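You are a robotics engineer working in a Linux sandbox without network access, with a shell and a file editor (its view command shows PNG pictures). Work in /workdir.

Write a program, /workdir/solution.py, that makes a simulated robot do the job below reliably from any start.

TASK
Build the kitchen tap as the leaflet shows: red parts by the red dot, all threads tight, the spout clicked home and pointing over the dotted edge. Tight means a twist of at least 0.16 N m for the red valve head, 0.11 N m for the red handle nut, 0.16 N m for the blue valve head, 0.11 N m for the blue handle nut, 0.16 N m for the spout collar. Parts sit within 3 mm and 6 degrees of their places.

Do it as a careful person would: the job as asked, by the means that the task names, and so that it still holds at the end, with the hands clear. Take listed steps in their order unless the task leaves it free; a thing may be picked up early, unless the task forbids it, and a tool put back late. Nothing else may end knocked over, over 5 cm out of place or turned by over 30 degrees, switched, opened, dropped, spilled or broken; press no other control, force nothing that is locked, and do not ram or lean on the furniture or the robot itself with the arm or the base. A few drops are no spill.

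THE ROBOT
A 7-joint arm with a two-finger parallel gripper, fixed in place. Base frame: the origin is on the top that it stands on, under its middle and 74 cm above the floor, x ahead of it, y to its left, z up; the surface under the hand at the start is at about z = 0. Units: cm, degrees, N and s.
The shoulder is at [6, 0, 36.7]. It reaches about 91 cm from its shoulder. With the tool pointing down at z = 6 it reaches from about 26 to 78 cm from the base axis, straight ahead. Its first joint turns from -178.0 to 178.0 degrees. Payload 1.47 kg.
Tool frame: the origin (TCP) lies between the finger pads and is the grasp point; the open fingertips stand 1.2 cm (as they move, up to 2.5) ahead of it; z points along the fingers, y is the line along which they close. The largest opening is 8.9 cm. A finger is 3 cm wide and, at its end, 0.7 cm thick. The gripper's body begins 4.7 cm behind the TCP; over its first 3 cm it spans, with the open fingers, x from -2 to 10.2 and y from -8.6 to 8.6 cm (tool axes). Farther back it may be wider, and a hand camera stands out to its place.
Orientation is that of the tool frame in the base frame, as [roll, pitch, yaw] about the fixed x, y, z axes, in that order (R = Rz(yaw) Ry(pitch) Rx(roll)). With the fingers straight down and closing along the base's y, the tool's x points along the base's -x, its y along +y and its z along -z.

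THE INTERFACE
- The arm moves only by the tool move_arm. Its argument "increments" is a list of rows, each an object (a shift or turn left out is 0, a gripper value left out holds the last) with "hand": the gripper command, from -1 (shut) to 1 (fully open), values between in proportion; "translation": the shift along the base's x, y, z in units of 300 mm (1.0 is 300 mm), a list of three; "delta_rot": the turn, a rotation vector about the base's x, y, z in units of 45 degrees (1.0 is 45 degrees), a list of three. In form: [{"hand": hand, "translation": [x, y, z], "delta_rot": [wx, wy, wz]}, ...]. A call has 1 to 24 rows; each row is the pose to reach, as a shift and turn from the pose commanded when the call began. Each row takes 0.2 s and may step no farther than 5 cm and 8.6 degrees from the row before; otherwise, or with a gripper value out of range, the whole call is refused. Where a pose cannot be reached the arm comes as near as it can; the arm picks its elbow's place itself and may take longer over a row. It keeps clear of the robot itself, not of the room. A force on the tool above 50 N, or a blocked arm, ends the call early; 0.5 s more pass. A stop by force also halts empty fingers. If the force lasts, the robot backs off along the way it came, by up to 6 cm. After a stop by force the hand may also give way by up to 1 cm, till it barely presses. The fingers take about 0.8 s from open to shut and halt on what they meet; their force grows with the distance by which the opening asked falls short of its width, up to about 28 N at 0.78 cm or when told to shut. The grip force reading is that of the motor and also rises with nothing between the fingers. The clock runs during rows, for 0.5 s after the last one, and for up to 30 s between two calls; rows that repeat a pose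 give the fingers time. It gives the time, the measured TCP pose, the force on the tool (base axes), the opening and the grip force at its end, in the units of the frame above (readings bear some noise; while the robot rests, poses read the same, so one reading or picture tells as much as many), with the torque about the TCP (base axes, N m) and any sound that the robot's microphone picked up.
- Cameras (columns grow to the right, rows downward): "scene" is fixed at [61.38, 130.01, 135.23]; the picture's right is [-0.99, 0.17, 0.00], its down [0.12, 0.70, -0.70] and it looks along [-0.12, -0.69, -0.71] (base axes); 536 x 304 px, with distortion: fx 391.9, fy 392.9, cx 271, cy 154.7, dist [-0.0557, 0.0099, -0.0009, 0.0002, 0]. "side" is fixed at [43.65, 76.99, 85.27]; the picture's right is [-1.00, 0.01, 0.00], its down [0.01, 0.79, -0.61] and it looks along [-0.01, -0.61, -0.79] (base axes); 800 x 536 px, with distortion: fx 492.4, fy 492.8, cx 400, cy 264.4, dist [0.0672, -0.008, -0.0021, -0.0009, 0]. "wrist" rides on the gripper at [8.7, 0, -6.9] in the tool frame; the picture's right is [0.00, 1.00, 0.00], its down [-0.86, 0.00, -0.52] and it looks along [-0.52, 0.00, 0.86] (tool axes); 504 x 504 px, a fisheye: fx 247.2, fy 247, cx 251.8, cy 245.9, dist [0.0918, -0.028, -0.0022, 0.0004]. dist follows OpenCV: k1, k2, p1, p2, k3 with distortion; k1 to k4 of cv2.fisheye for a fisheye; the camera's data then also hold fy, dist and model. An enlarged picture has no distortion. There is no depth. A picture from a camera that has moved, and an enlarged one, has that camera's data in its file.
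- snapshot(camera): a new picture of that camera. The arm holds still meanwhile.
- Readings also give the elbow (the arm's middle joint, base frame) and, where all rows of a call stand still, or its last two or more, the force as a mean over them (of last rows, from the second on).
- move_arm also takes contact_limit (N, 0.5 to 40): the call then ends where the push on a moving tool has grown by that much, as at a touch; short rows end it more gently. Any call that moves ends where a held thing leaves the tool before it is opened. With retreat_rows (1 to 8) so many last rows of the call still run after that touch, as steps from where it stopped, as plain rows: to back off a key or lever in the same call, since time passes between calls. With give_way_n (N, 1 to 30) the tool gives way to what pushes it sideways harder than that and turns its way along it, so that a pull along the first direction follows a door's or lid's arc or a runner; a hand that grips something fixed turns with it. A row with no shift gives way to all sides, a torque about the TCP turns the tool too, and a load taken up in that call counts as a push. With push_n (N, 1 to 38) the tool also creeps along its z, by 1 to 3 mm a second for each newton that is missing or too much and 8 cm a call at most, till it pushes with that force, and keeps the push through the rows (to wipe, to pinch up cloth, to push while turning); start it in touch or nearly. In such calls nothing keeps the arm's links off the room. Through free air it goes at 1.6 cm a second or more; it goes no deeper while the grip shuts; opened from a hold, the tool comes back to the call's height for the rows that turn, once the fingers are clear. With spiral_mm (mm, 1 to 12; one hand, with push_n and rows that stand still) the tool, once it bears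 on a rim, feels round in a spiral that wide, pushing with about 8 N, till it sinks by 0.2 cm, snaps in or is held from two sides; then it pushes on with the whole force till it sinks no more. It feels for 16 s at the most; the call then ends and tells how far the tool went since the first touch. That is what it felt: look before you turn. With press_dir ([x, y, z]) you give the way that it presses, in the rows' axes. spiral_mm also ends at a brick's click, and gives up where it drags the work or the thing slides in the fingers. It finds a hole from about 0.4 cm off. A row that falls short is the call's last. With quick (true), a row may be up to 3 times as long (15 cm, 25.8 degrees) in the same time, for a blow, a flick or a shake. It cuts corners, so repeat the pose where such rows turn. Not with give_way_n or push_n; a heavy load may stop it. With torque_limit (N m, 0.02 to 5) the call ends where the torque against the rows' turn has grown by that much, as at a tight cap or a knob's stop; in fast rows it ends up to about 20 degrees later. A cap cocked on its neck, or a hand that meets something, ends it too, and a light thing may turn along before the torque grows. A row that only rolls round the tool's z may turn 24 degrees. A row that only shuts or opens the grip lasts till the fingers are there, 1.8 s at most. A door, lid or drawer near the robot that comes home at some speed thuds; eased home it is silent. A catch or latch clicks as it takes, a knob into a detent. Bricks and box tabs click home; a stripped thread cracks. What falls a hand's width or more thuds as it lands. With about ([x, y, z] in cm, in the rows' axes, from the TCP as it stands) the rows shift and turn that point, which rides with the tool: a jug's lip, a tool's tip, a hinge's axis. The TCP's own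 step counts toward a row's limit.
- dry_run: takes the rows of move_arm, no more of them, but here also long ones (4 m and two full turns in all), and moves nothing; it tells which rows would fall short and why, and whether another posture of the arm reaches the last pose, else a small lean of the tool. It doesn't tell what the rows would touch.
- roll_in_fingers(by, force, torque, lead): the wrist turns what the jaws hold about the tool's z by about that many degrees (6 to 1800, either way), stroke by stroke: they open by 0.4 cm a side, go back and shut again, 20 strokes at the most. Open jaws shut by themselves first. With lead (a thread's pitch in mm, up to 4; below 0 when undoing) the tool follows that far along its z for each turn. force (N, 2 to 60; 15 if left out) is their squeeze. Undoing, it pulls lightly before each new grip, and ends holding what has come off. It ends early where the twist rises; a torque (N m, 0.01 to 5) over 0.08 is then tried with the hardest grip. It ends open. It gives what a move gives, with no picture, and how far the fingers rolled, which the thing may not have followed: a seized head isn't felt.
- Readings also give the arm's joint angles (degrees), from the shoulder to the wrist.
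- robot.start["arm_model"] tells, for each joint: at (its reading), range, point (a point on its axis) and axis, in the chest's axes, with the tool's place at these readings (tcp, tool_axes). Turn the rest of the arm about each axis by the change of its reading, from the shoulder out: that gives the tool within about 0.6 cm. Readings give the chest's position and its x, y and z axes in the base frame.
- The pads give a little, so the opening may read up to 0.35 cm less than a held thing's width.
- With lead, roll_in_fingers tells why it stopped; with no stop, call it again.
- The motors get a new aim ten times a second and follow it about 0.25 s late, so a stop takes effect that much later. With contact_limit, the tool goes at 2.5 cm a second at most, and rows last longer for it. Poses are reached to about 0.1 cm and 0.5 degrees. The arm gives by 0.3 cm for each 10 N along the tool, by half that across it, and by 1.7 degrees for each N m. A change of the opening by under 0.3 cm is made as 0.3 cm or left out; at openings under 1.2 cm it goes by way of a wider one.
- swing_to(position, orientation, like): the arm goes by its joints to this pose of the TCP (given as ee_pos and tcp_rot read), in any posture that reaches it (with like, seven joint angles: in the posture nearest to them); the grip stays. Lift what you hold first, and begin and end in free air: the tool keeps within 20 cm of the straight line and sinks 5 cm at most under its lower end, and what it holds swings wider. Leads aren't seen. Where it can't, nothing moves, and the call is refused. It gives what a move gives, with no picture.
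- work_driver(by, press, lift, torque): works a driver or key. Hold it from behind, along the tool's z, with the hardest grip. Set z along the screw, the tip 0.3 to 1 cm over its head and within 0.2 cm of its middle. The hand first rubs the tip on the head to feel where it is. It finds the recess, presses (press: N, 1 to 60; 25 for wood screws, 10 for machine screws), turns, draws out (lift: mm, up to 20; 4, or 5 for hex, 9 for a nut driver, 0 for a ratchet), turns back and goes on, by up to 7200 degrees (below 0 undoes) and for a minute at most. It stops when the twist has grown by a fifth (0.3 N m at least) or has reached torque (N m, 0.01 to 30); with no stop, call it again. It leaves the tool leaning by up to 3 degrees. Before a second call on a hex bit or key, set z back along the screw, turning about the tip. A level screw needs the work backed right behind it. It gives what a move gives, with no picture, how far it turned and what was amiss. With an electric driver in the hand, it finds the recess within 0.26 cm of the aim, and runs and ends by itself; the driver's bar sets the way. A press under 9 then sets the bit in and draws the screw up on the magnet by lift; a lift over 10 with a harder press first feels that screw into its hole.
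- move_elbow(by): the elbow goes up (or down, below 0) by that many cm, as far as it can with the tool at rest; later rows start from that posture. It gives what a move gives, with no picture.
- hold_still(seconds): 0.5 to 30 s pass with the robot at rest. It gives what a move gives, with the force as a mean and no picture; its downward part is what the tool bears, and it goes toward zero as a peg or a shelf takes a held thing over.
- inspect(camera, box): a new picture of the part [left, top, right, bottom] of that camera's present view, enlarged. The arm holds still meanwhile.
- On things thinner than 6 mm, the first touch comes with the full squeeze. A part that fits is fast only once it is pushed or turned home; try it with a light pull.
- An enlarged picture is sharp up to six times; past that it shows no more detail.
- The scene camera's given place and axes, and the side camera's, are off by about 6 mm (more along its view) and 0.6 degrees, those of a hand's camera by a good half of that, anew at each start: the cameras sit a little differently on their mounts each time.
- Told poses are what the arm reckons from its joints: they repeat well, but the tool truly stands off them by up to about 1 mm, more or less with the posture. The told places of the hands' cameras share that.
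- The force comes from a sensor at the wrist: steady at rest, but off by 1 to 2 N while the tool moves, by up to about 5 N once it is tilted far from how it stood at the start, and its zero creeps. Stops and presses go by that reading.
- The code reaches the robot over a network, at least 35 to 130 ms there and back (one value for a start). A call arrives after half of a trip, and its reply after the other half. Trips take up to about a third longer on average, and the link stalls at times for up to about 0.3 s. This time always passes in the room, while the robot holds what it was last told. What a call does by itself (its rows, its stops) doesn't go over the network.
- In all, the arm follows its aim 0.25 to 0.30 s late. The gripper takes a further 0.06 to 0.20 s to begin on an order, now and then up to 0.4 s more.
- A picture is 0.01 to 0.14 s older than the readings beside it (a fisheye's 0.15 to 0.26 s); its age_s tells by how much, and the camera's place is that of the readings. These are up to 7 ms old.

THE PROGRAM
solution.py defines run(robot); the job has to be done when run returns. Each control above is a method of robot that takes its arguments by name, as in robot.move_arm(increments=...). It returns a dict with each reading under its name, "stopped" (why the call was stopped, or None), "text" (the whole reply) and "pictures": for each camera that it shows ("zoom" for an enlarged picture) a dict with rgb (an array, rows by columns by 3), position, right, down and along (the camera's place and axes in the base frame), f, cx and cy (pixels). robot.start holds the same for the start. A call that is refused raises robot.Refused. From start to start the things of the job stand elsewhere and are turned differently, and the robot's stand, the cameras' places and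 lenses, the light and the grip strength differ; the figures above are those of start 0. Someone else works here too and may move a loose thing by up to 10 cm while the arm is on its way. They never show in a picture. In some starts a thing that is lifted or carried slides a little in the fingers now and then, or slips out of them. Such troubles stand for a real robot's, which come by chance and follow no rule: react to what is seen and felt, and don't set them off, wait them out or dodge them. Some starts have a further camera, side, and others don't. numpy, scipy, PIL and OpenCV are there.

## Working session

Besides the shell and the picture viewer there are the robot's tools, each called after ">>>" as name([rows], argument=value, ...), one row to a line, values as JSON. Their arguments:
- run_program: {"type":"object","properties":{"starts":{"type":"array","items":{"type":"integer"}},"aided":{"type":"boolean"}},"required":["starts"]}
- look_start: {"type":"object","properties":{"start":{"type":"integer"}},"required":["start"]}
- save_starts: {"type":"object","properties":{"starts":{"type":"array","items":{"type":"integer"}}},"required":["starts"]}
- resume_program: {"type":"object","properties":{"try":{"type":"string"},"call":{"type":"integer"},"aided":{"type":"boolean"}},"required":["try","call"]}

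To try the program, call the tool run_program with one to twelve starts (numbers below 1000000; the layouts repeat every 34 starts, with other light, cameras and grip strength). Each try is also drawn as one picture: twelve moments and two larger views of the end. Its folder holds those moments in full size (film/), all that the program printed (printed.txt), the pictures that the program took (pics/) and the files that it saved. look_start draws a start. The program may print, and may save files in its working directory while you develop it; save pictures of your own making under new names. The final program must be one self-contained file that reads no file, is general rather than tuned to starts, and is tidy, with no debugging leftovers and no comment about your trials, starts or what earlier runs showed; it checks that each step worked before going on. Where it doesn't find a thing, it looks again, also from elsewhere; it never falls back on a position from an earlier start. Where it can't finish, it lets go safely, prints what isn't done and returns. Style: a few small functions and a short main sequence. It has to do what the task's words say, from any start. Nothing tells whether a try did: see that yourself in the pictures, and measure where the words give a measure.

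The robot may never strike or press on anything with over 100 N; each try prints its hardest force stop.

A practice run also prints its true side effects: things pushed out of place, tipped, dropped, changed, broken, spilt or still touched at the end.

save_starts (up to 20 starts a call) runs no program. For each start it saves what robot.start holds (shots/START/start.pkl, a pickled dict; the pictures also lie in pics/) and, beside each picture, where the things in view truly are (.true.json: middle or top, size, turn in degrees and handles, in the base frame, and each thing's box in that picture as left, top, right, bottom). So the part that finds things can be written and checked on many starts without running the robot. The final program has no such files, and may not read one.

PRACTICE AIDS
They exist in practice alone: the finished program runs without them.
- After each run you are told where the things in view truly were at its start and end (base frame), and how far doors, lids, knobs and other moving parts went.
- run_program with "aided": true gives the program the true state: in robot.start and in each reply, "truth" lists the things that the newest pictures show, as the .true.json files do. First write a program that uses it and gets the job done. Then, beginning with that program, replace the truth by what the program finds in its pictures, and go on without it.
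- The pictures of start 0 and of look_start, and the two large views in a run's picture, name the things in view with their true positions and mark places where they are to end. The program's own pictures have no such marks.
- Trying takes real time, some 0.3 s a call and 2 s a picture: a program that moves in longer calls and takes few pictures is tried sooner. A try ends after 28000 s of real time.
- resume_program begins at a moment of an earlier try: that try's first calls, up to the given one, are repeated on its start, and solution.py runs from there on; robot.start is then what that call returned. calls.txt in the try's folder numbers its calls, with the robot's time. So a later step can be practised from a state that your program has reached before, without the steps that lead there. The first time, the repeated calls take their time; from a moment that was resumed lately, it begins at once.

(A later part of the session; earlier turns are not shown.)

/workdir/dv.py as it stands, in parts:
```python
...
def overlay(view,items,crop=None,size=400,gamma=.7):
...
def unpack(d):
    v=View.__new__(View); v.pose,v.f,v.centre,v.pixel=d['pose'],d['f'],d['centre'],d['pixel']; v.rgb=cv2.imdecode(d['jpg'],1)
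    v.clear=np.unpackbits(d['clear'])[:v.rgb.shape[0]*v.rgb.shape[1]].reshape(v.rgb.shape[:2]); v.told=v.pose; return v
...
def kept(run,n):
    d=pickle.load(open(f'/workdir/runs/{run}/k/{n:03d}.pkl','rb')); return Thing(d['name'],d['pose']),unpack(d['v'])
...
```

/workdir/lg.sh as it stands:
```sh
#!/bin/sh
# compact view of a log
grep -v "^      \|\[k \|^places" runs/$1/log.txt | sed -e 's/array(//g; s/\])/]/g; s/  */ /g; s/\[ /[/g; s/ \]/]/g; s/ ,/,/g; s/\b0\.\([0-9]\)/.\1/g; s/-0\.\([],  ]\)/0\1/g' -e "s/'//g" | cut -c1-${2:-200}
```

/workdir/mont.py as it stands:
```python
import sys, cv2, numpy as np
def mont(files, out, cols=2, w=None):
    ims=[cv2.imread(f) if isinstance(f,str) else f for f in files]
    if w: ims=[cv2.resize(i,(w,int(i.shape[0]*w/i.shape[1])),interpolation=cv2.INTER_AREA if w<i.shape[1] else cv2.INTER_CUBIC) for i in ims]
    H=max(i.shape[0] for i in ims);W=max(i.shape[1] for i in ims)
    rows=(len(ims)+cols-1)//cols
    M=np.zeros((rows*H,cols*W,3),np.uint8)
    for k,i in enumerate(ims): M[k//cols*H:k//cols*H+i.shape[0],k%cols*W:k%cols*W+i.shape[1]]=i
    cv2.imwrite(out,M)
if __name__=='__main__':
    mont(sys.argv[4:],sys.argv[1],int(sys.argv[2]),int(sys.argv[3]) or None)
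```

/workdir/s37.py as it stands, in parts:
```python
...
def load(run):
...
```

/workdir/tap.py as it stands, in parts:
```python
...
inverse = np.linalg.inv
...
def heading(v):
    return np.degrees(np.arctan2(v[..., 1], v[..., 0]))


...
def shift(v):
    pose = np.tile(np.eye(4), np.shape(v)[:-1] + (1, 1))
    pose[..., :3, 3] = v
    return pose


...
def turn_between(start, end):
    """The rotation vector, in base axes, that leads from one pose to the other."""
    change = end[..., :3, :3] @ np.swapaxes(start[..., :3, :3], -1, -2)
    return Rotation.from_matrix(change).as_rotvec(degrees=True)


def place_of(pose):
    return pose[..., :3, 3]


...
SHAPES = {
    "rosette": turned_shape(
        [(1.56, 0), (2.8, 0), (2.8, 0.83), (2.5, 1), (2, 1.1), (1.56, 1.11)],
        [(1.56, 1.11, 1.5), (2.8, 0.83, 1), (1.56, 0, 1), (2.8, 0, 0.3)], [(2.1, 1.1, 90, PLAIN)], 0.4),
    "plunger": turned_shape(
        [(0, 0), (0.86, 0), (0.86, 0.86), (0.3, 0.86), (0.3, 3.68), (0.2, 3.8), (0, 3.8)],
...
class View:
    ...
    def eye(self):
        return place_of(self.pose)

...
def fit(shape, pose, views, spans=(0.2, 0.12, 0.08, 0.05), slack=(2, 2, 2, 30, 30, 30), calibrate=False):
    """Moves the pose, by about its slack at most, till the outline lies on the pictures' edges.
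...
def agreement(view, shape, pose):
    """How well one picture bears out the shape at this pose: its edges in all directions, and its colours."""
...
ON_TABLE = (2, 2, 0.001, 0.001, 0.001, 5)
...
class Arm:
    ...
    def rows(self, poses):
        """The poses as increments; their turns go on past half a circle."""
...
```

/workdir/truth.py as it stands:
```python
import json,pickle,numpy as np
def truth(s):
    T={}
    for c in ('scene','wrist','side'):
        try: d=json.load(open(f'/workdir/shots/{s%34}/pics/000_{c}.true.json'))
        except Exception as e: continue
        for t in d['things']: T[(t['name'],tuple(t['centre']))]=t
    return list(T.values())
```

```bash
cd /workdir; ./py mont.py /tmp/m.png 5 300 runs/028_start85/k/10[2-6].jpg runs/028_start88/k/09[1-5].jpg runs/028_start89/k/08[3-7].jpg
```

```text
(no output)
```

View /tmp/m.png

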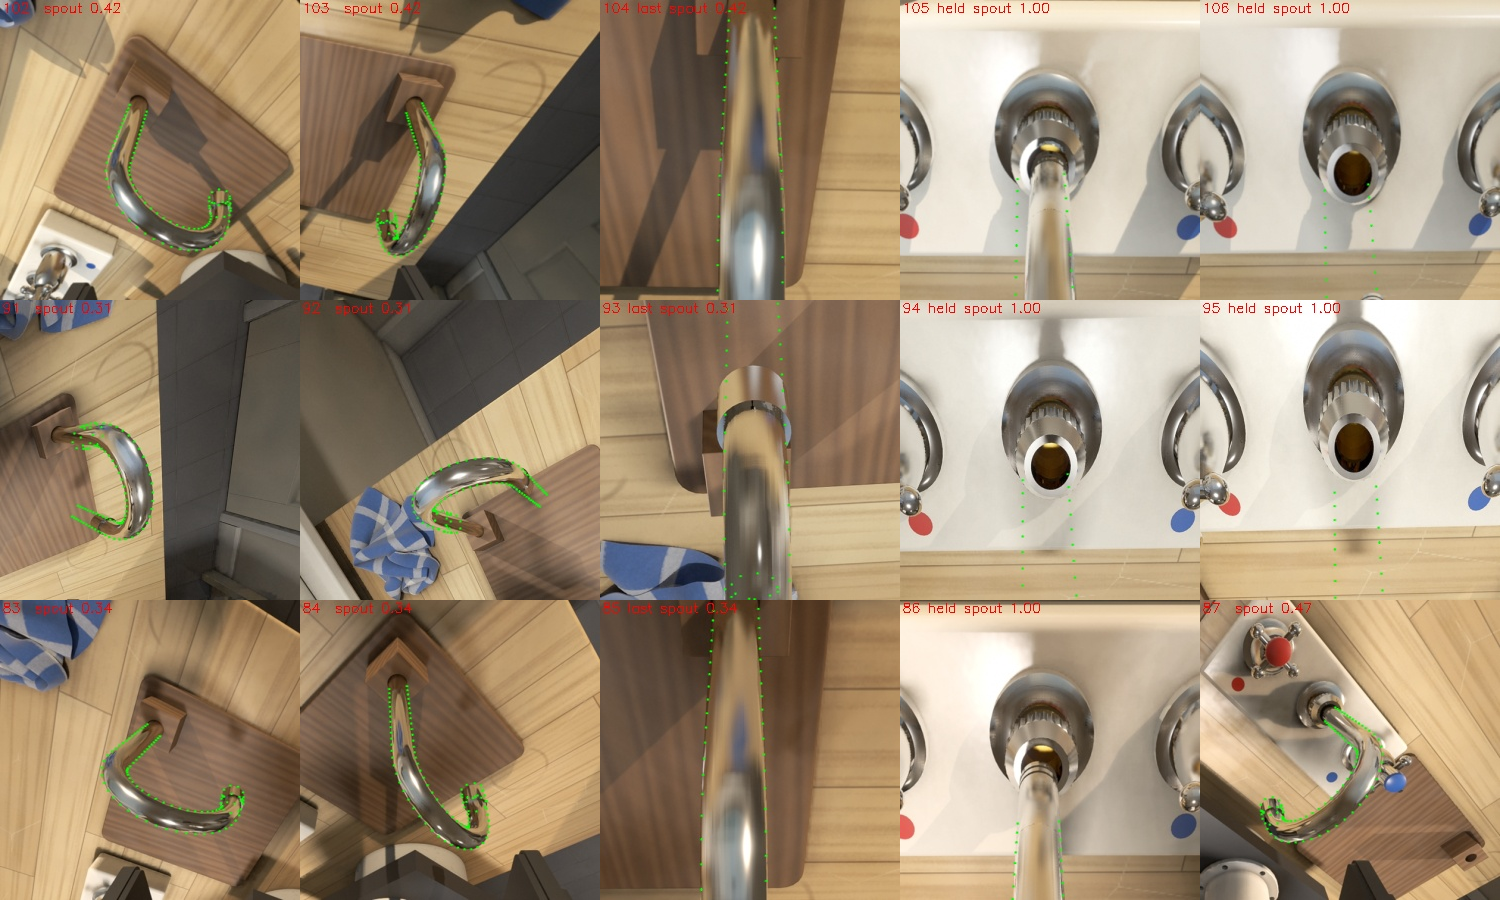

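```bash
cd /workdir; cat > s50.py <<'EOF'
from dv import *
ims=[];rows=[]
for f in sorted(glob.glob('runs/0[12]*/k/*.pkl')):
    import os
    d=pickle.load(open(f,'rb'))
    if d['name']=='spout' and d['tag']=='held': rows.append(f)
pickle.dump(rows,open('heldspouts.pkl','wb')); print(len(rows)); print([r[5:-4].replace('_start','/').replace('/k/','/') for r in rows])
EOF
./py s50.py; cat > s51.py <<'EOF'
from dv import *
ims=[]
for run,n in (('028_start85',105),('028_start89',86),('028_start85',113),('028_start85',108)):
    t,v=kept(run,n); im=v.rgb[...,::-1]; print(im.shape,v.pixel); h=im.shape[0]
    ims.append(cv2.resize(im[h//4:3*h//4+h//8,h//3:2*h//3],None,fx=2.2,fy=2.2,interpolation=cv2.INTER_CUBIC))
cv2.imwrite('/tmp/m.png',np.hstack(ims))
EOF
./py s51.py
```

```text
312
['015/0/059', '015/0/060', '015/12/039', '015/12/040', '016/0/011', '016/12/011', '018/34/097', '018/38/091', '018/38/092', '018/38/093', '018/38/094', '018/39/101', '018/47/091', '019/44/017', '019/44/018', '019/44/019', '019/44/020', '019/44/021', '019/44/022', '019/44/023', '019/44/024', '019/44/025', '019/44/026', '019/44/027', '019/44/028', '019/44/029', '019/44/030', '019/44/031', '019/44/032', '019/44/033', '019/44/034', '019/44/035', '019/44/036', '019/44/037', '019/44/038', '019/44/039', '019/44/040', '019/44/041', '019/44/042', '019/44/043', '019/44/044', '019/44/045', '019/44/046', '019/44/047', '019/44/048', '019/44/049', '019/44/050', '019/44/051', '019/44/052', '019/44/053', '019/44/054', '019/44/055', '019/44/056', '019/44/057', '019/44/058', '019/44/059', '019/44/060', '019/44/061', '019/44/062', '019/44/063', '019/44/064', '019/44/065', '019/44/066', '019/44/067', '019/44/068', '019/44/069', '019/44/070', '019/44/071', '019/44/072', '019/44/073', '019/44/074', '019/44/075', '019/44/076',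 '019/44/077', '019/44/078', '019/44/079', '019/44/080', '019/44/081', '019/44/082', '019/44/083', '019/44/084', '019/44/085', '019/44/086', '019/44/087', '019/44/088', '019/44/089', '019/44/090', '019/44/091', '019/44/092', '019/44/093', '019/44/094', '019/44/095', '019/44/096', '019/44/097', '019/44/098', '019/44/099', '019/44/100', '019/44/101', '019/44/102', '019/44/103', '019/44/104', '019/44/105', '019/44/106', '019/44/107', '019/44/108', '019/44/109', '019/44/110', '019/44/111', '019/44/112', '019/44/113', '019/44/114', '019/44/115', '019/44/116', '019/44/117', '019/44/118', '019/44/119', '019/44/120', '019/44/121', '019/44/122', '019/44/123', '019/44/124', '019/44/125', '019/44/126', '019/44/127', '019/44/128', '019/44/129', '019/44/130', '019/44/131', '019/44/132', '019/44/133', '019/44/134', '019/44/135', '019/44/136', '019/44/137', '019/44/138', '019/44/139', '019/44/140', '019/44/141', '019/44/142', '019/44/143', '019/44/144', '019/44/145', '019/44/146', '019/44/147', '019/44/148', '019/44/149', '019/44/150', '019/44/151', '019/44/152', '019/44/153', '019/44/154', '019/44/155', '019/44/156', '019/44/157', '019/44/158', '019/44/159', '019/44/160', '019/44/161', '019/44/162', '019/44/163', '019/44/164', '019/44/165', '019/44/166', '019/44/167', '019/44/168', '019/44/169', '019/44/170', '019/44/171', '019/44/172', '019/44/173', '019/44/174', '019/44/175', '019/44/176', '019/44/177', '019/44/178', '019/44/179', '019/44/180', '019/44/181', '019/44/182', '019/44/183', '019/44/184', '019/44/185', '019/44/186', '019/44/187', '019/44/188', '019/44/189', '019/44/190', '019/44/191', '019/44/192', '019/44/193', '019/44/194', '019/44/195', '019/44/196', '019/44/197', '019/44/198', '019/44/199', '019/44/200', '019/44/201', '019/44/202', '019/44/203', '019/44/204', '019/44/205',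 '019/44/206', '019/44/207', '019/44/208', '019/44/209', '019/44/210', '019/44/211', '019/44/212', '019/44/213', '019/44/214', '019/44/215', '019/44/216', '019/44/217', '019/44/218', '019/44/219', '019/44/220', '019/44/221', '019/44/222', '019/44/223', '019/44/224', '019/44/225', '019/44/226', '019/44/227', '019/44/228', '019/44/229', '019/44/230', '019/44/231', '019/44/232', '019/44/233', '019/44/234', '019/44/235', '019/44/236', '019/44/237', '019/44/238', '019/44/239', '019/44/240', '019/44/241', '019/44/242', '019/44/243', '019/44/244', '019/44/245', '019/44/246', '019/44/247', '019/44/248', '019/44/249', '019/44/250', '019/44/251', '019/44/252', '019/44/253', '019/44/254', '019/44/255', '019/44/256', '019/44/257', '019/44/258', '019/44/259', '019/44/260', '019/44/261', '019/44/262', '019/44/263', '019/59/013', '019/59/014', '019/59/018', '019/59/019', '019/59/020', '019/59/021', '019/59/022', '019/59/023', '019/59/024', '019/59/025', '019/59/029', '019/59/030', '019/59/031', '019/59/032', '019/59/033', '019/59/034', '019/59/035', '019/59/039', '020/38/007', '020/44/011', '021/40/029', '021/40/033', '021/42/020', '021/42/024', '022/52/095', '022/53/096', '022/57/104', '022/60/106', '022/62/095', '022/63/114', '022/64/097', '027/69/090', '027/74/107', '027/82/086', '027/83/098', '027/90/097', '028/105/102', '028/111/089', '028/112/099', '028/85/105', '028/85/106', '028/85/107', '028/85/108', '028/85/109', '028/85/110', '028/85/111', '028/85/112', '028/85/113', '028/88/094', '028/88/095', '028/88/096', '028/89/086']
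(504, 504, 3) 0.03186728616789615
(504, 504, 3) 0.032010146302311186
(504, 504, 3) 0.039993504150841894
(504, 504, 3) 0.039993504150841894
```

View /tmp/m.png

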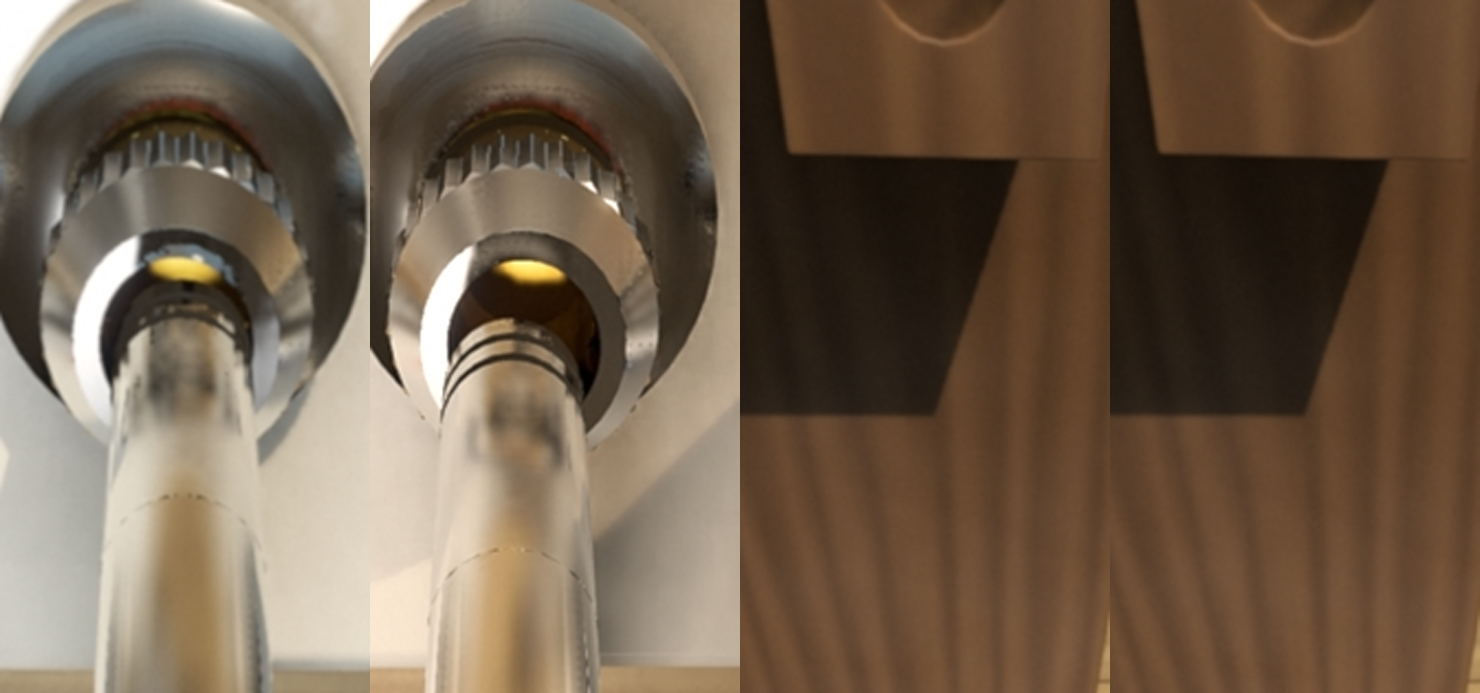

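```bash
cd /workdir; grep -H '^tap \[' runs/0[12]*/log.txt | sed 's/runs.//; s/_start/ /; s/.log.txt:tap//' | awk '{print $2%34, $0}' | sort -n | sed 's/  */ /g' | cut -c1-130 | tail -100
```

```text
0 013 0 [36.92 -8.56 -0. ] 44.45 0.69
0 014 0 [36.93 -8.56 -0. ] 45.28 0.66
0 015 0 [36.92 -8.56 -0. ] 44.59 0.7
0 016 0 [36.92 -8.56 -0. ] 45.12 0.68
0 018 34 [36.95 -8.63 -0. ] 44.63 0.65
1 020 35 [32.07 20.01 0. ] 89.54 0.66
1 021 35 [32.09 20. 0. ] 89.92 0.63 6 17 mount [0.08 0.45 0.12] [ 0.13 -0.15 -0.3 ]
1 027 69 [32.15 19.92 0. ] 89.98 0.6 6 17 mount [0.25 0.27 0.12] [-0.1 -0.28 0.01]
2 018 36 [32.21 15.04 0. ] 89.59 0.68
3 020 37 [36.93 -8.57 0. ] 45.31 0.64
3 021 37 [36.91 -8.6 0. ] 44.88 0.59 6 16 mount [ 0.26 -0.07 0.02] [0.17 0.02 0.35]
3 027 71 [36.87 -8.61 -0. ] 44.97 0.57 6 16 mount [-0.02 0.23 -0.19] [ 0.14 -0.45 -0.13]
3 028 105 [36.94 -8.48 0. ] 45.11 0.59 6 16 mount [-0.12 0.1 -0.08] [ 0.08 0.34 -0.09]
4 015 4 [32.23 19.95 0. ] 89.22 0.66
4 016 4 [32.22 19.95 0. ] 89.39 0.64
4 018 38 [32.12 20.05 0. ] 90.25 0.66
4 019 38 [32.11 20.04 -0. ] 90.03 0.67
4 020 38 [32.12 20.04 0. ] 90.39 0.66
5 018 39 [ 33.33 -12.13 0. ] 44.91 0.65
6 020 40 [32.18 19.97 0. ] 89.86 0.69
6 021 40 [32.17 19.99 -0. ] 90.14 0.63 6 17 mount [-0.14 0.31 -0.41] [-0.15 0.21 -0.13]
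6 027 74 [32.22 20.08 0. ] 90.04 0.59 6 17 mount [ 0.34 -0.25 -0.32] [ 0.15 0.14 -0.18]
7 015 7 [40.43 -5.1 0. ] 45.01 0.71
7 016 7 [40.42 -5.09 -0. ] 44.96 0.69
7 018 41 [40.41 -5.04 -0. ] 45.1 0.69
7 019 41 [40.42 -5.06 -0. ] 45.22 0.7
8 020 42 [36.84 -8.66 -0. ] 45.56 0.71
8 021 42 [36.85 -8.65 0. ] 44.99 0.63 6 16 mount [ 0.08 -0.06 0.68] [-0.19 -0. 0.19]
8 027 76 [36.9 -8.56 0. ] 44.94 0.58 6 16 mount [-0.12 -0.12 0.32] [ 0.14 -0.42 0.25]
8 028 110 [36.94 -8.03 -0. ] 43.87 0.58 6 16 mount [ 0.41 0.52 -0.46] [ 0.84 -1.24 1.2 ]
9 020 43 [37.01 -8.69 -0. ] 44.35 0.65
9 021 43 [37. -8.67 -0. ] 45.11 0.58 6 16 mount [ 0.05 -0.12 -0.1 ] [ 0.21 0.13 -0.37]
9 027 77 [36.94 -8.64 -0. ] 45.07 0.58 6 16 mount [ 0.04 0.02 -0.15] [0.36 0.12 0.17]
9 028 111 [37. -8.61 -0. ] 45.02 0.6 6 16 mount [ 0.31 -0.05 -0.96] [-0.23 0.06 -0.18]
10 019 44 [32.19 30.05 -0. ] 89.75 0.62
10 020 44 [32.17 30.04 0. ] 89.61 0.65
10 027 78 [32.3 30.01 -0. ] 89.95 0.66 6 17 mount [-0.13 0.3 -0.46] [0.2 0.33 0.17]
10 028 112 [32.11 30. 0. ] 89.93 0.62 6 17 mount [-0.02 -0.09 0.35] [ 0.21 0.19 -0.02]
11 013 11 [ 32.12 -29.98 -0. ] 90.25 0.58
11 014 11 [ 32.11 -29.98 -0. ] 89.75 0.59
11 015 11 [ 32.12 -29.98 -0. ] 90.29 0.6
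11 016 11 [ 32.12 -29.99 -0. ] 90.25 0.6
11 018 45 [ 32.23 -30.04 -0. ] 90.43 0.6
11 019 45 [ 32.21 -30.04 -0. ] 90.36 0.6
12 013 12 [32.18 30.01 0. ] 89.85 0.67
12 014 12 [32.18 30. 0. ] 89.85 0.67
12 015 12 [32.19 30.01 0. ] 89.79 0.67
12 016 12 [32.17 30.01 0. ] 89.93 0.66
12 018 46 [32.14 30.04 0. ] 89.75 0.65
13 013 13 [51.06 5.54 0. ] 44.55 0.69
13 014 13 [51.07 5.53 0. ] 44.49 0.68
13 018 47 [51.1 5.45 0. ] 44.91 0.7
13 019 47 [51.09 5.46 0. ] 44.91 0.69
14 022 48 [ 33.43 -12.16 -0. ] 45.05 0.59 6 16 mount [ 0.04 -0.28 -0.35] [-0.13 0.09 0.03]
14 027 82 [ 33.38 -12.14 0. ] 44.9 0.61 6 16 mount [-0.07 -0.12 -0.06] [0.45 0.43 0.14]
15 022 49 [32.2 19.98 -0. ] 90.09 0.6 6 17 mount [-0.07 0.07 -0.21] [-0.27 -0.28 0.1 ]
15 027 83 [32.19 20.09 0. ] 89.99 0.62 6 17 mount [-0.13 -0.44 -0.5 ] [ 0.02 -0.12 -0.48]
16 019 50 [ 32.14 -30.06 -0. ] 89.79 0.55
16 027 84 [ 32.18 -30.01 -0. ] 90.02 0.62 6 17 mount [-0.12 -0.16 0.01] [ 0.03 -0.03 -0.06]
16 028 118 [ 32.25 -30.03 0. ] 90.03 0.62 6 17 mount [0.05 0.04 0.54] [-0.1 -0.39 0.08]
16 028 84 [ 32.19 -30.02 -0. ] 90.07 0.63 6 17 mount [-0.12 -0.15 0.01] [ 0. -0.03 -0.11]
17 022 51 [32.23 14.99 0. ] 90.04 0.61 6 16 mount [ 0.11 -0.37 -0.61] [-0.1 -0.25 -0.08]
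17 028 85 [32.28 15. -0. ] 90.12 0.56 6 16 mount [ 0.02 0.11 -0.2 ] [ 0.08 -0.05 -0.08]
18 022 52 [32.21 30.01 -0. ] 89.89 0.61 6 17 mount [-0.08 -0.2 -0.99] [-0.17 -0.21 -0.43]
19 022 53 [32.2 29.99 -0. ] 90.06 0.61 6 17 mount [ 0.36 -0.02 0.55] [-0.45 -0.37 -0.01]
20 019 54 [ 32.15 -29.82 -0. ] 90.83 0.56
20 020 54 [ 32.15 -29.83 -0. ] 90.57 0.56
20 021 54 [ 32.16 -29.8 -0. ] 90.08 0.56 6 17 mount [ 0.03 -0.06 -0.43] [-0.02 -0.09 0.24]
20 028 88 [ 32.16 -29.98 -0. ] 89.98 0.58 6 17 mount [-0.16 0.12 0.06] [-0.2 -0.01 0.4 ]
21 028 89 [32.18 9.94 0. ] 89.99 0.61 6 16 mount [ 0.26 0.09 -0.33] [0.4 0.25 0.21]
22 022 56 [32.12 30. 0. ] 89.89 0.6 6 17 mount [-0.39 -0.13 -0.44] [0.09 0.28 0.33]
22 026 56 [32.11 30. 0. ] 90.05 0.58 6 17 mount [-0.4 -0.1 -0.43] [0.17 0.3 0.19]
22 027 90 [32.26 30. -0. ] 89.92 0.63 6 17 mount [ 0.14 -0.32 -0.12] [ 0.19 -0.41 0.28]
23 022 57 [ 29.89 -32.11 0. ] 0.03 0.57 6 17 mount [ 0.07 -0.01 0.34] [ 0.01 0.14 -0.21]
25 016 25 [40.48 -4.97 -0. ] 45.0 0.68
25 018 59 [40.43 -5.14 0. ] 44.62 0.66
25 019 59 [40.44 -5.15 0. ] 44.77 0.67
26 022 60 [32.25 29.89 0. ] 89.94 0.64 6 17 mount [-0. -0.15 0.19] [ 0.89 -0.35 0.12]
27 018 61 [51.07 5.57 -0. ] 45.45 0.69
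28 022 62 [40.47 -5.12 -0. ] 45.05 0.64 6 17 mount [ 0.29 -0.33 -0.17] [ 0. 0.36 -0.02]
29 022 63 [36.84 -8.65 0. ] 45.0 0.61 6 16 mount [ 0.11 -0.15 0.58] [ 0.04 0.27 -0.1 ]
30 022 64 [32.26 29.94 0. ] 89.92 0.65 6 17 mount [ 0.26 -0. 1.08] [-0.21 -0.17 0.2 ]
30 026 64 [32.25 29.92 0. ] 89.88 0.66 6 17 mount [0.27 0.01 1.07] [-0.19 -0.15 0.24]
33 022 67 [32.22 14.99 -0. ] 90.01 0.59 6 16 mount [-0.04 -0. 0.09] [ 0.05 -0.18 0.31]
33 026 67 [32.21 14.98 -0. ] 90.17 0.6 6 16 mount [-0.02 0.03 0.1 ] [ 0.15 -0.22 0.12]
33 028 101 [32.19 14.99 -0. ] 90.19 0.61 6 16 mount [-0.27 0.15 0.48] [-0.21 0.42 -0.18]
```

```bash
cd /workdir; ./py mont.py /tmp/m.png 2 640 runs/028_start101/film/11* runs/028_start118/film/10* runs/028_start118/film/11* runs/028_start85/film/11*; ./lg.sh 028_start101 200 | tail -32
```

```text
== rosette 1 clock 255.0 real 580
 examined rosette [3.39 15.59 .8] [(rosette, .69, 0, .47), (rosette, .54, 179, .53), (shroud, .18, 93, 1.32)]
 bedded .89 [0 0. .01] .69 .67
 last look [16.45 18.69 .54] moved [0. 0 0] .02 .02 hold [-.44 -.12 1.98] tool [21.1 61.63 2.53 10.62 9.65 -46.62] True
TROUBLE the rosette is no longer where it was [51.9, 2.8, 5.0, 168.4, 25.8, 21.4, 16.7]
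 examined rosette [3.76 15.72 .54] []
 examined rosette [-32.86 -2.7 3.92] [(shroud, .69, 0, .84), (shroud, .17, 178, 1.46), (rosette, .13, 33, 1.16), (rosette, .1, 8, 1.96)]
 bedded .29 [-.01 .01 0.] .69 .69
 swing from [5.9 -21.5 -26.7 127.1 -9.7 72.4 48.5] to [-116.92 -31. 0. 136.28 0. 74.72 -25.] room 10.86 10.86
 examined rosette [-3.38 -1.58 1.43] []
 swing from [40.9 -21.8 -28.8 126.8 -10.8 72.9 9.8] to [3.89 -31. 0. 136.28 0. 74.72 0.] room 5.88 5.88
 examined rosette [-13.1 -1.63 2.] [(shroud, .21, 94, 1.07), (collar, .19, 94, 2.37)]
 examined rosette [-41.79 2.67 1.96] []
 examined rosette [-36.93 -14.71 1.45] []
 swing from [-8.5 -2.8 -14.3 111.3 -1.1 71.3 1.2] to [-74.21 -22.26 0. 129.91 0. 72.35 25.] room 1.65 1.65
 examined rosette [-36.56 -21.33 2.15] []
 swing from [-.3 -15. -17.5 122.9 -4.6 71.8 4.2] to [78.27 11.59 0. 94.14 0. 74.26 0.] room -.05 6.17
 examined rosette [37.25 15.23 1.35] [(gasket, .55, 0, .79), (rosette, .27, 173, .27), (red nut, .21, 174, .35)]
 bedded .71 [0 0 0] .55 .56
 examined rosette [-11.66 -1.02 8.67] [(shroud, .21, 88, 6.55), (rosette, .21, 71, 5.23)]
 examined rosette [-1.33 -.29 7.61] []
 examined rosette [9.04 1.71 7.58] [(rosette, .14, 28, 1.75), (rosette, .11, 105, .88)]
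 examined rosette [1.1 -.25 7.21] []
 examined rosette [-9.7 -.86 6.98] []
 examined rosette [37.33 15.08 2.01] [(gasket, .4, 13, .21), (gasket, .51, 3, .08), (red nut, .3, 174, 1.0), (collar, .11, 19, .41)]
 bedded 3.14 [-.01 0 .07] .51 .55
 swing from [48.1 -5.9 37.2 113.3 3.4 71.6 -2.9] to [100. 25. 0. 75.1 0. 79.9 -25.] room 18.73 18.73
 examined rosette [-35.47 -20.68 3.21] [(rosette, .1, 124, 1.58)]
 swing from [-54.9 -10.8 33.3 117.7 6.1 71.3 -45.1] to [-11.17 -31. 0. 136.28 0. 74.72 0.] room 3.24 3.24
 examined rosette [-21.19 -5.06 4.99] []
 examined rosette [-6.03 1.2 8.72] [(rosette, .17, 39, 3.05), (rosette, .11, 72, 2.2)]
 examined rosette [50.44 10.1 3.73] []
```

View /tmp/m.png

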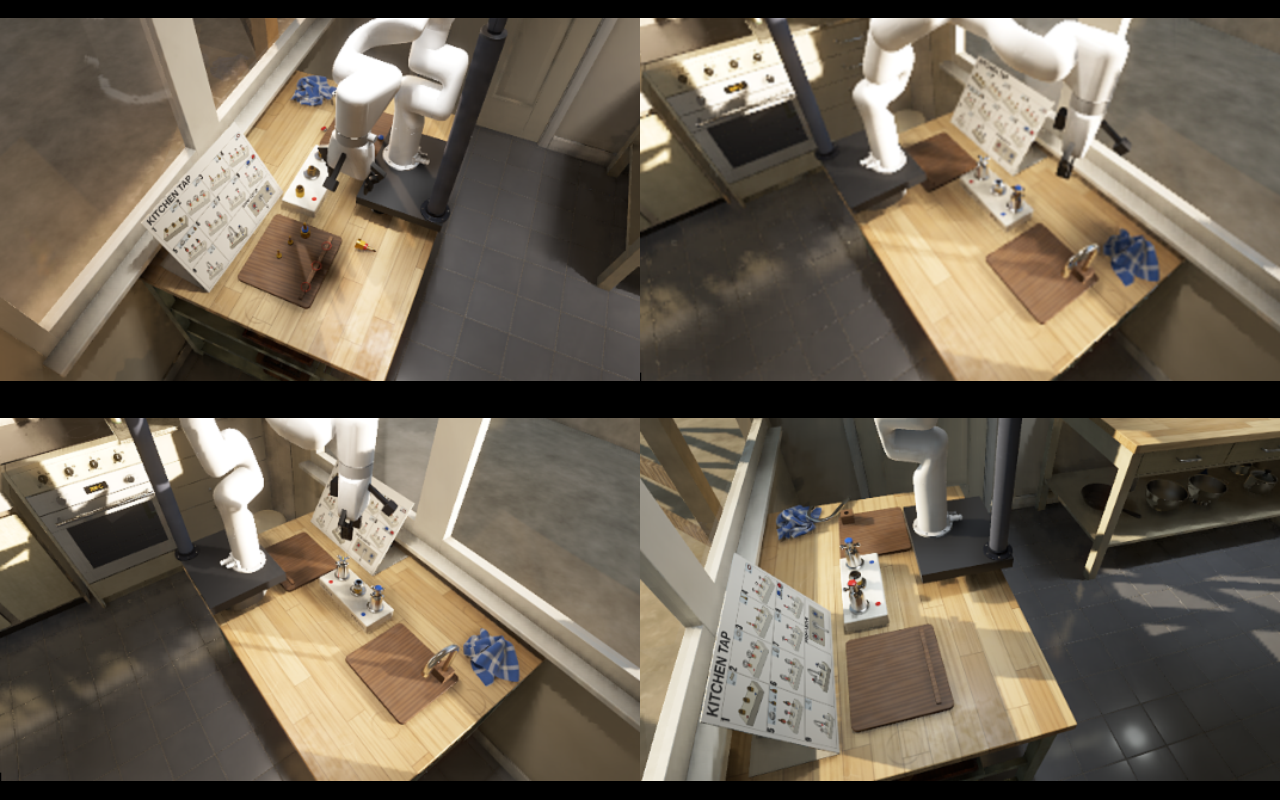

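```bash
cd /workdir; cat > s52.py <<'EOF'
from dv import *
def load(run):
    D,S,T=pickle.load(open(f'runs/{run}/cal.pkl','rb')); return [unpack(d) for d in D],[unpack(d) for d in S],T
if __name__=='__main__':
  for run in sys.argv[1:]:
    decks,sockets,T=load(run)
    tap=T
    tap, sc = fit(SHAPES["deck"], tap, decks, (1, 0.7, 0.4, 0.2, 0.15), ON_TABLE, True)
    M=inverse(decks[0].told) @ decks[0].pose
    print(run,'deck',place_of(tap),heading(tap[:3,0]),place_of(M),turn_between(np.eye(4),M),np.array([agreement(v,SHAPES['deck'],tap) for v in decks]))
    ims=[overlay(v,[('deck',tap)],size=330) for v in decks]
    for view in sockets: view.pose = view.told @ M
    tap, score = fit(SHAPES["sockets"], tap, sockets, (0.2, 0.15, 0.1, 0.06, 0.04, 0.04), ON_TABLE, True)
    M=inverse(sockets[0].told) @ sockets[0].pose
    print('   sock',place_of(tap),heading(tap[:3,0]),place_of(M),turn_between(np.eye(4),M),np.array([agreement(v,SHAPES['sockets'],tap) for v in sockets]))
    cv2.imwrite(f'/tmp/cal_{run}.png',np.vstack([np.hstack(ims[:3]),np.hstack(ims[3:6])]))
EOF
./py s52.py 028_start110 027_start76 028_start85 028_start88
```

```text
028_start110 deck [36.96 -8.   -0.  ] 44.23286729069069 [ 0.24  0.47 -0.46] [ 0.69 -0.78  0.91] [0.42 0.05 0.17 0.41 0.03 0.21]
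   sock [36.97 -8.13 -0.  ] 43.76620755777242 [ 0.35  0.34 -0.53] [ 0.57 -0.99  1.32] [0.55 0.38 0.49 0.03 0.02 0.04 0.44 0.64 0.16 0.25 0.27 0.15 0.04 0.07 0.1  0.09]
027_start76 deck [36.83 -8.53  0.  ] 45.07268212956615 [-0.09  0.03  0.33] [ 0.38 -0.35  0.06] [0.26 0.32 0.6  0.76 0.57 0.33]
   sock [36.9  -8.56  0.  ] 44.94124927166176 [-0.12 -0.12  0.32] [ 0.14 -0.42  0.25] [0.55 0.52 0.56 0.56 0.36 0.45 0.49 0.59 0.56 0.55 0.55 0.6  0.55 0.55 0.53 0.52]
028_start85 deck [32.23 14.97 -0.  ] 90.24911053880783 [ 0.07  0.26 -0.21] [ 0.31 -0.02 -0.23] [0.11 0.29 0.47 0.57 0.68 0.23]
   sock [32.28 15.   -0.  ] 90.12016981554362 [ 0.02  0.11 -0.2 ] [ 0.08 -0.05 -0.08] [0.41 0.37 0.5  0.48 0.37 0.39 0.52 0.56 0.49 0.6  0.52 0.36 0.29 0.51 0.46 0.52]
028_start88 deck [ 32.09 -29.97  -0.  ] 90.0526965580978 [-0.09  0.22  0.02] [-0.09 -0.01  0.26] [0.38 0.28 0.5  0.52 0.74 0.09]
   sock [ 32.16 -29.98  -0.  ] 89.98271907234218 [-0.16  0.12  0.06] [-0.2  -0.01  0.4 ] [0.51 0.57 0.58 0.51 0.58 0.56 0.28 0.57 0.49 0.48 0.4  0.52 0.58 0.55 0.58 0.49 0.49]
```

View /tmp/cal_028_start110.png

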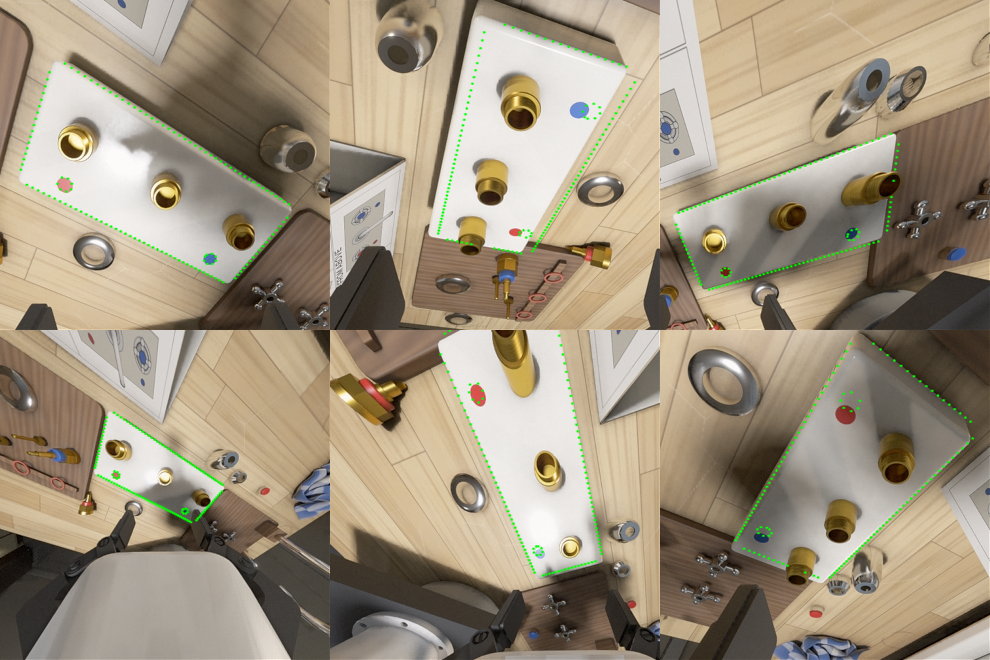

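```bash
cd /workdir; ls runs/*/cal.pkl | wc -l; cat > s53.py <<'EOF'
from s52 import *
def calibrated(tap,decks,sockets,spans):
    for v in decks: v.pose=v.told
    tap,_=fit(SHAPES["deck"], tap, decks, spans, ON_TABLE, True)
    for v in sockets: v.pose=v.told@inverse(decks[0].told)@decks[0].pose
    tap,_=fit(SHAPES["sockets"], tap, sockets, (0.2, 0.15, 0.1, 0.06, 0.04, 0.04), ON_TABLE, True)
    return np.nanpercentile([agreement(v,SHAPES['sockets'],tap) for v in sockets],30),tap,inverse(sockets[0].told)@sockets[0].pose
for run in sys.argv[1:]:
    decks,sockets,T=load(run)
    for spans in ((1,.7,.4,.2,.15),(2,1.5,1,.7,.4,.2,.15)):
        t0=time.time()
        R=[calibrated(T@shift(o),decks,sockets,spans) for o in (X*0,X*.8,-X*.8,Y*.8,-Y*.8)]
        print(run,len(spans),np.array([r[0] for r in R]),[ (round(heading(r[1][:3,0]),1)) for r in R],place_of(max(R,key=lambda r:r[0])[2]),round(time.time()-t0,1))
EOF
./py s53.py 028_start110 027_start76 028_start85 028_start88 028_start111 022_start64
```

```text
41
028_start110 5 [0.08 0.09 0.49 0.07 0.49] [43.8, 46.6, 45.1, 43.8, 45.1] [ 0.31 -0.09 -0.61] 6.3
028_start110 7 [0.49 0.49 0.49 0.49 0.49] [45.1, 45.1, 45.1, 45.1, 45.1] [ 0.31 -0.09 -0.61] 5.7
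027_start76 5 [0.53 0.53 0.53 0.53 0.53] [44.9, 44.9, 44.9, 44.9, 44.9] [-0.12 -0.12  0.32] 6.5
027_start76 7 [0.53 0.53 0.53 0.53 0.53] [44.9, 44.9, 44.9, 44.9, 44.9] [-0.12 -0.12  0.32] 5.0
028_start85 5 [0.4  0.4  0.4  0.08 0.4 ] [90.1, 90.1, 90.1, 88.4, 90.1] [ 0.02  0.11 -0.2 ] 3.9
028_start85 7 [0.4 0.4 0.4 0.4 0.4] [90.1, 90.1, 90.1, 90.1, 90.1] [ 0.02  0.11 -0.2 ] 3.9
028_start88 5 [0.49 0.49 0.49 0.49 0.49] [90.0, 90.0, 90.0, 90.0, 90.0] [-0.16  0.12  0.06] 3.9
028_start88 7 [0.49 0.49 0.49 0.49 0.49] [90.0, 90.0, 90.0, 90.0, 90.0] [-0.16  0.12  0.06] 4.0
028_start111 5 [0.49 0.49 0.49 0.09 0.06] [45.0, 45.0, 45.0, 43.5, 45.3] [ 0.31 -0.05 -0.96] 3.6
028_start111 7 [0.49 0.49 0.49 0.49 0.49] [45.0, 45.0, 45.0, 45.0, 45.0] [ 0.31 -0.05 -0.96] 3.9
022_start64 5 [0.54 0.54 0.54 0.54 0.54] [89.9, 89.9, 89.9, 89.9, 89.9] [ 0.26 -0.    1.08] 3.9
022_start64 7 [0.54 0.54 0.54 0.54 0.54] [89.9, 89.9, 89.9, 89.9, 89.9] [ 0.26 -0.    1.08] 4.0
```

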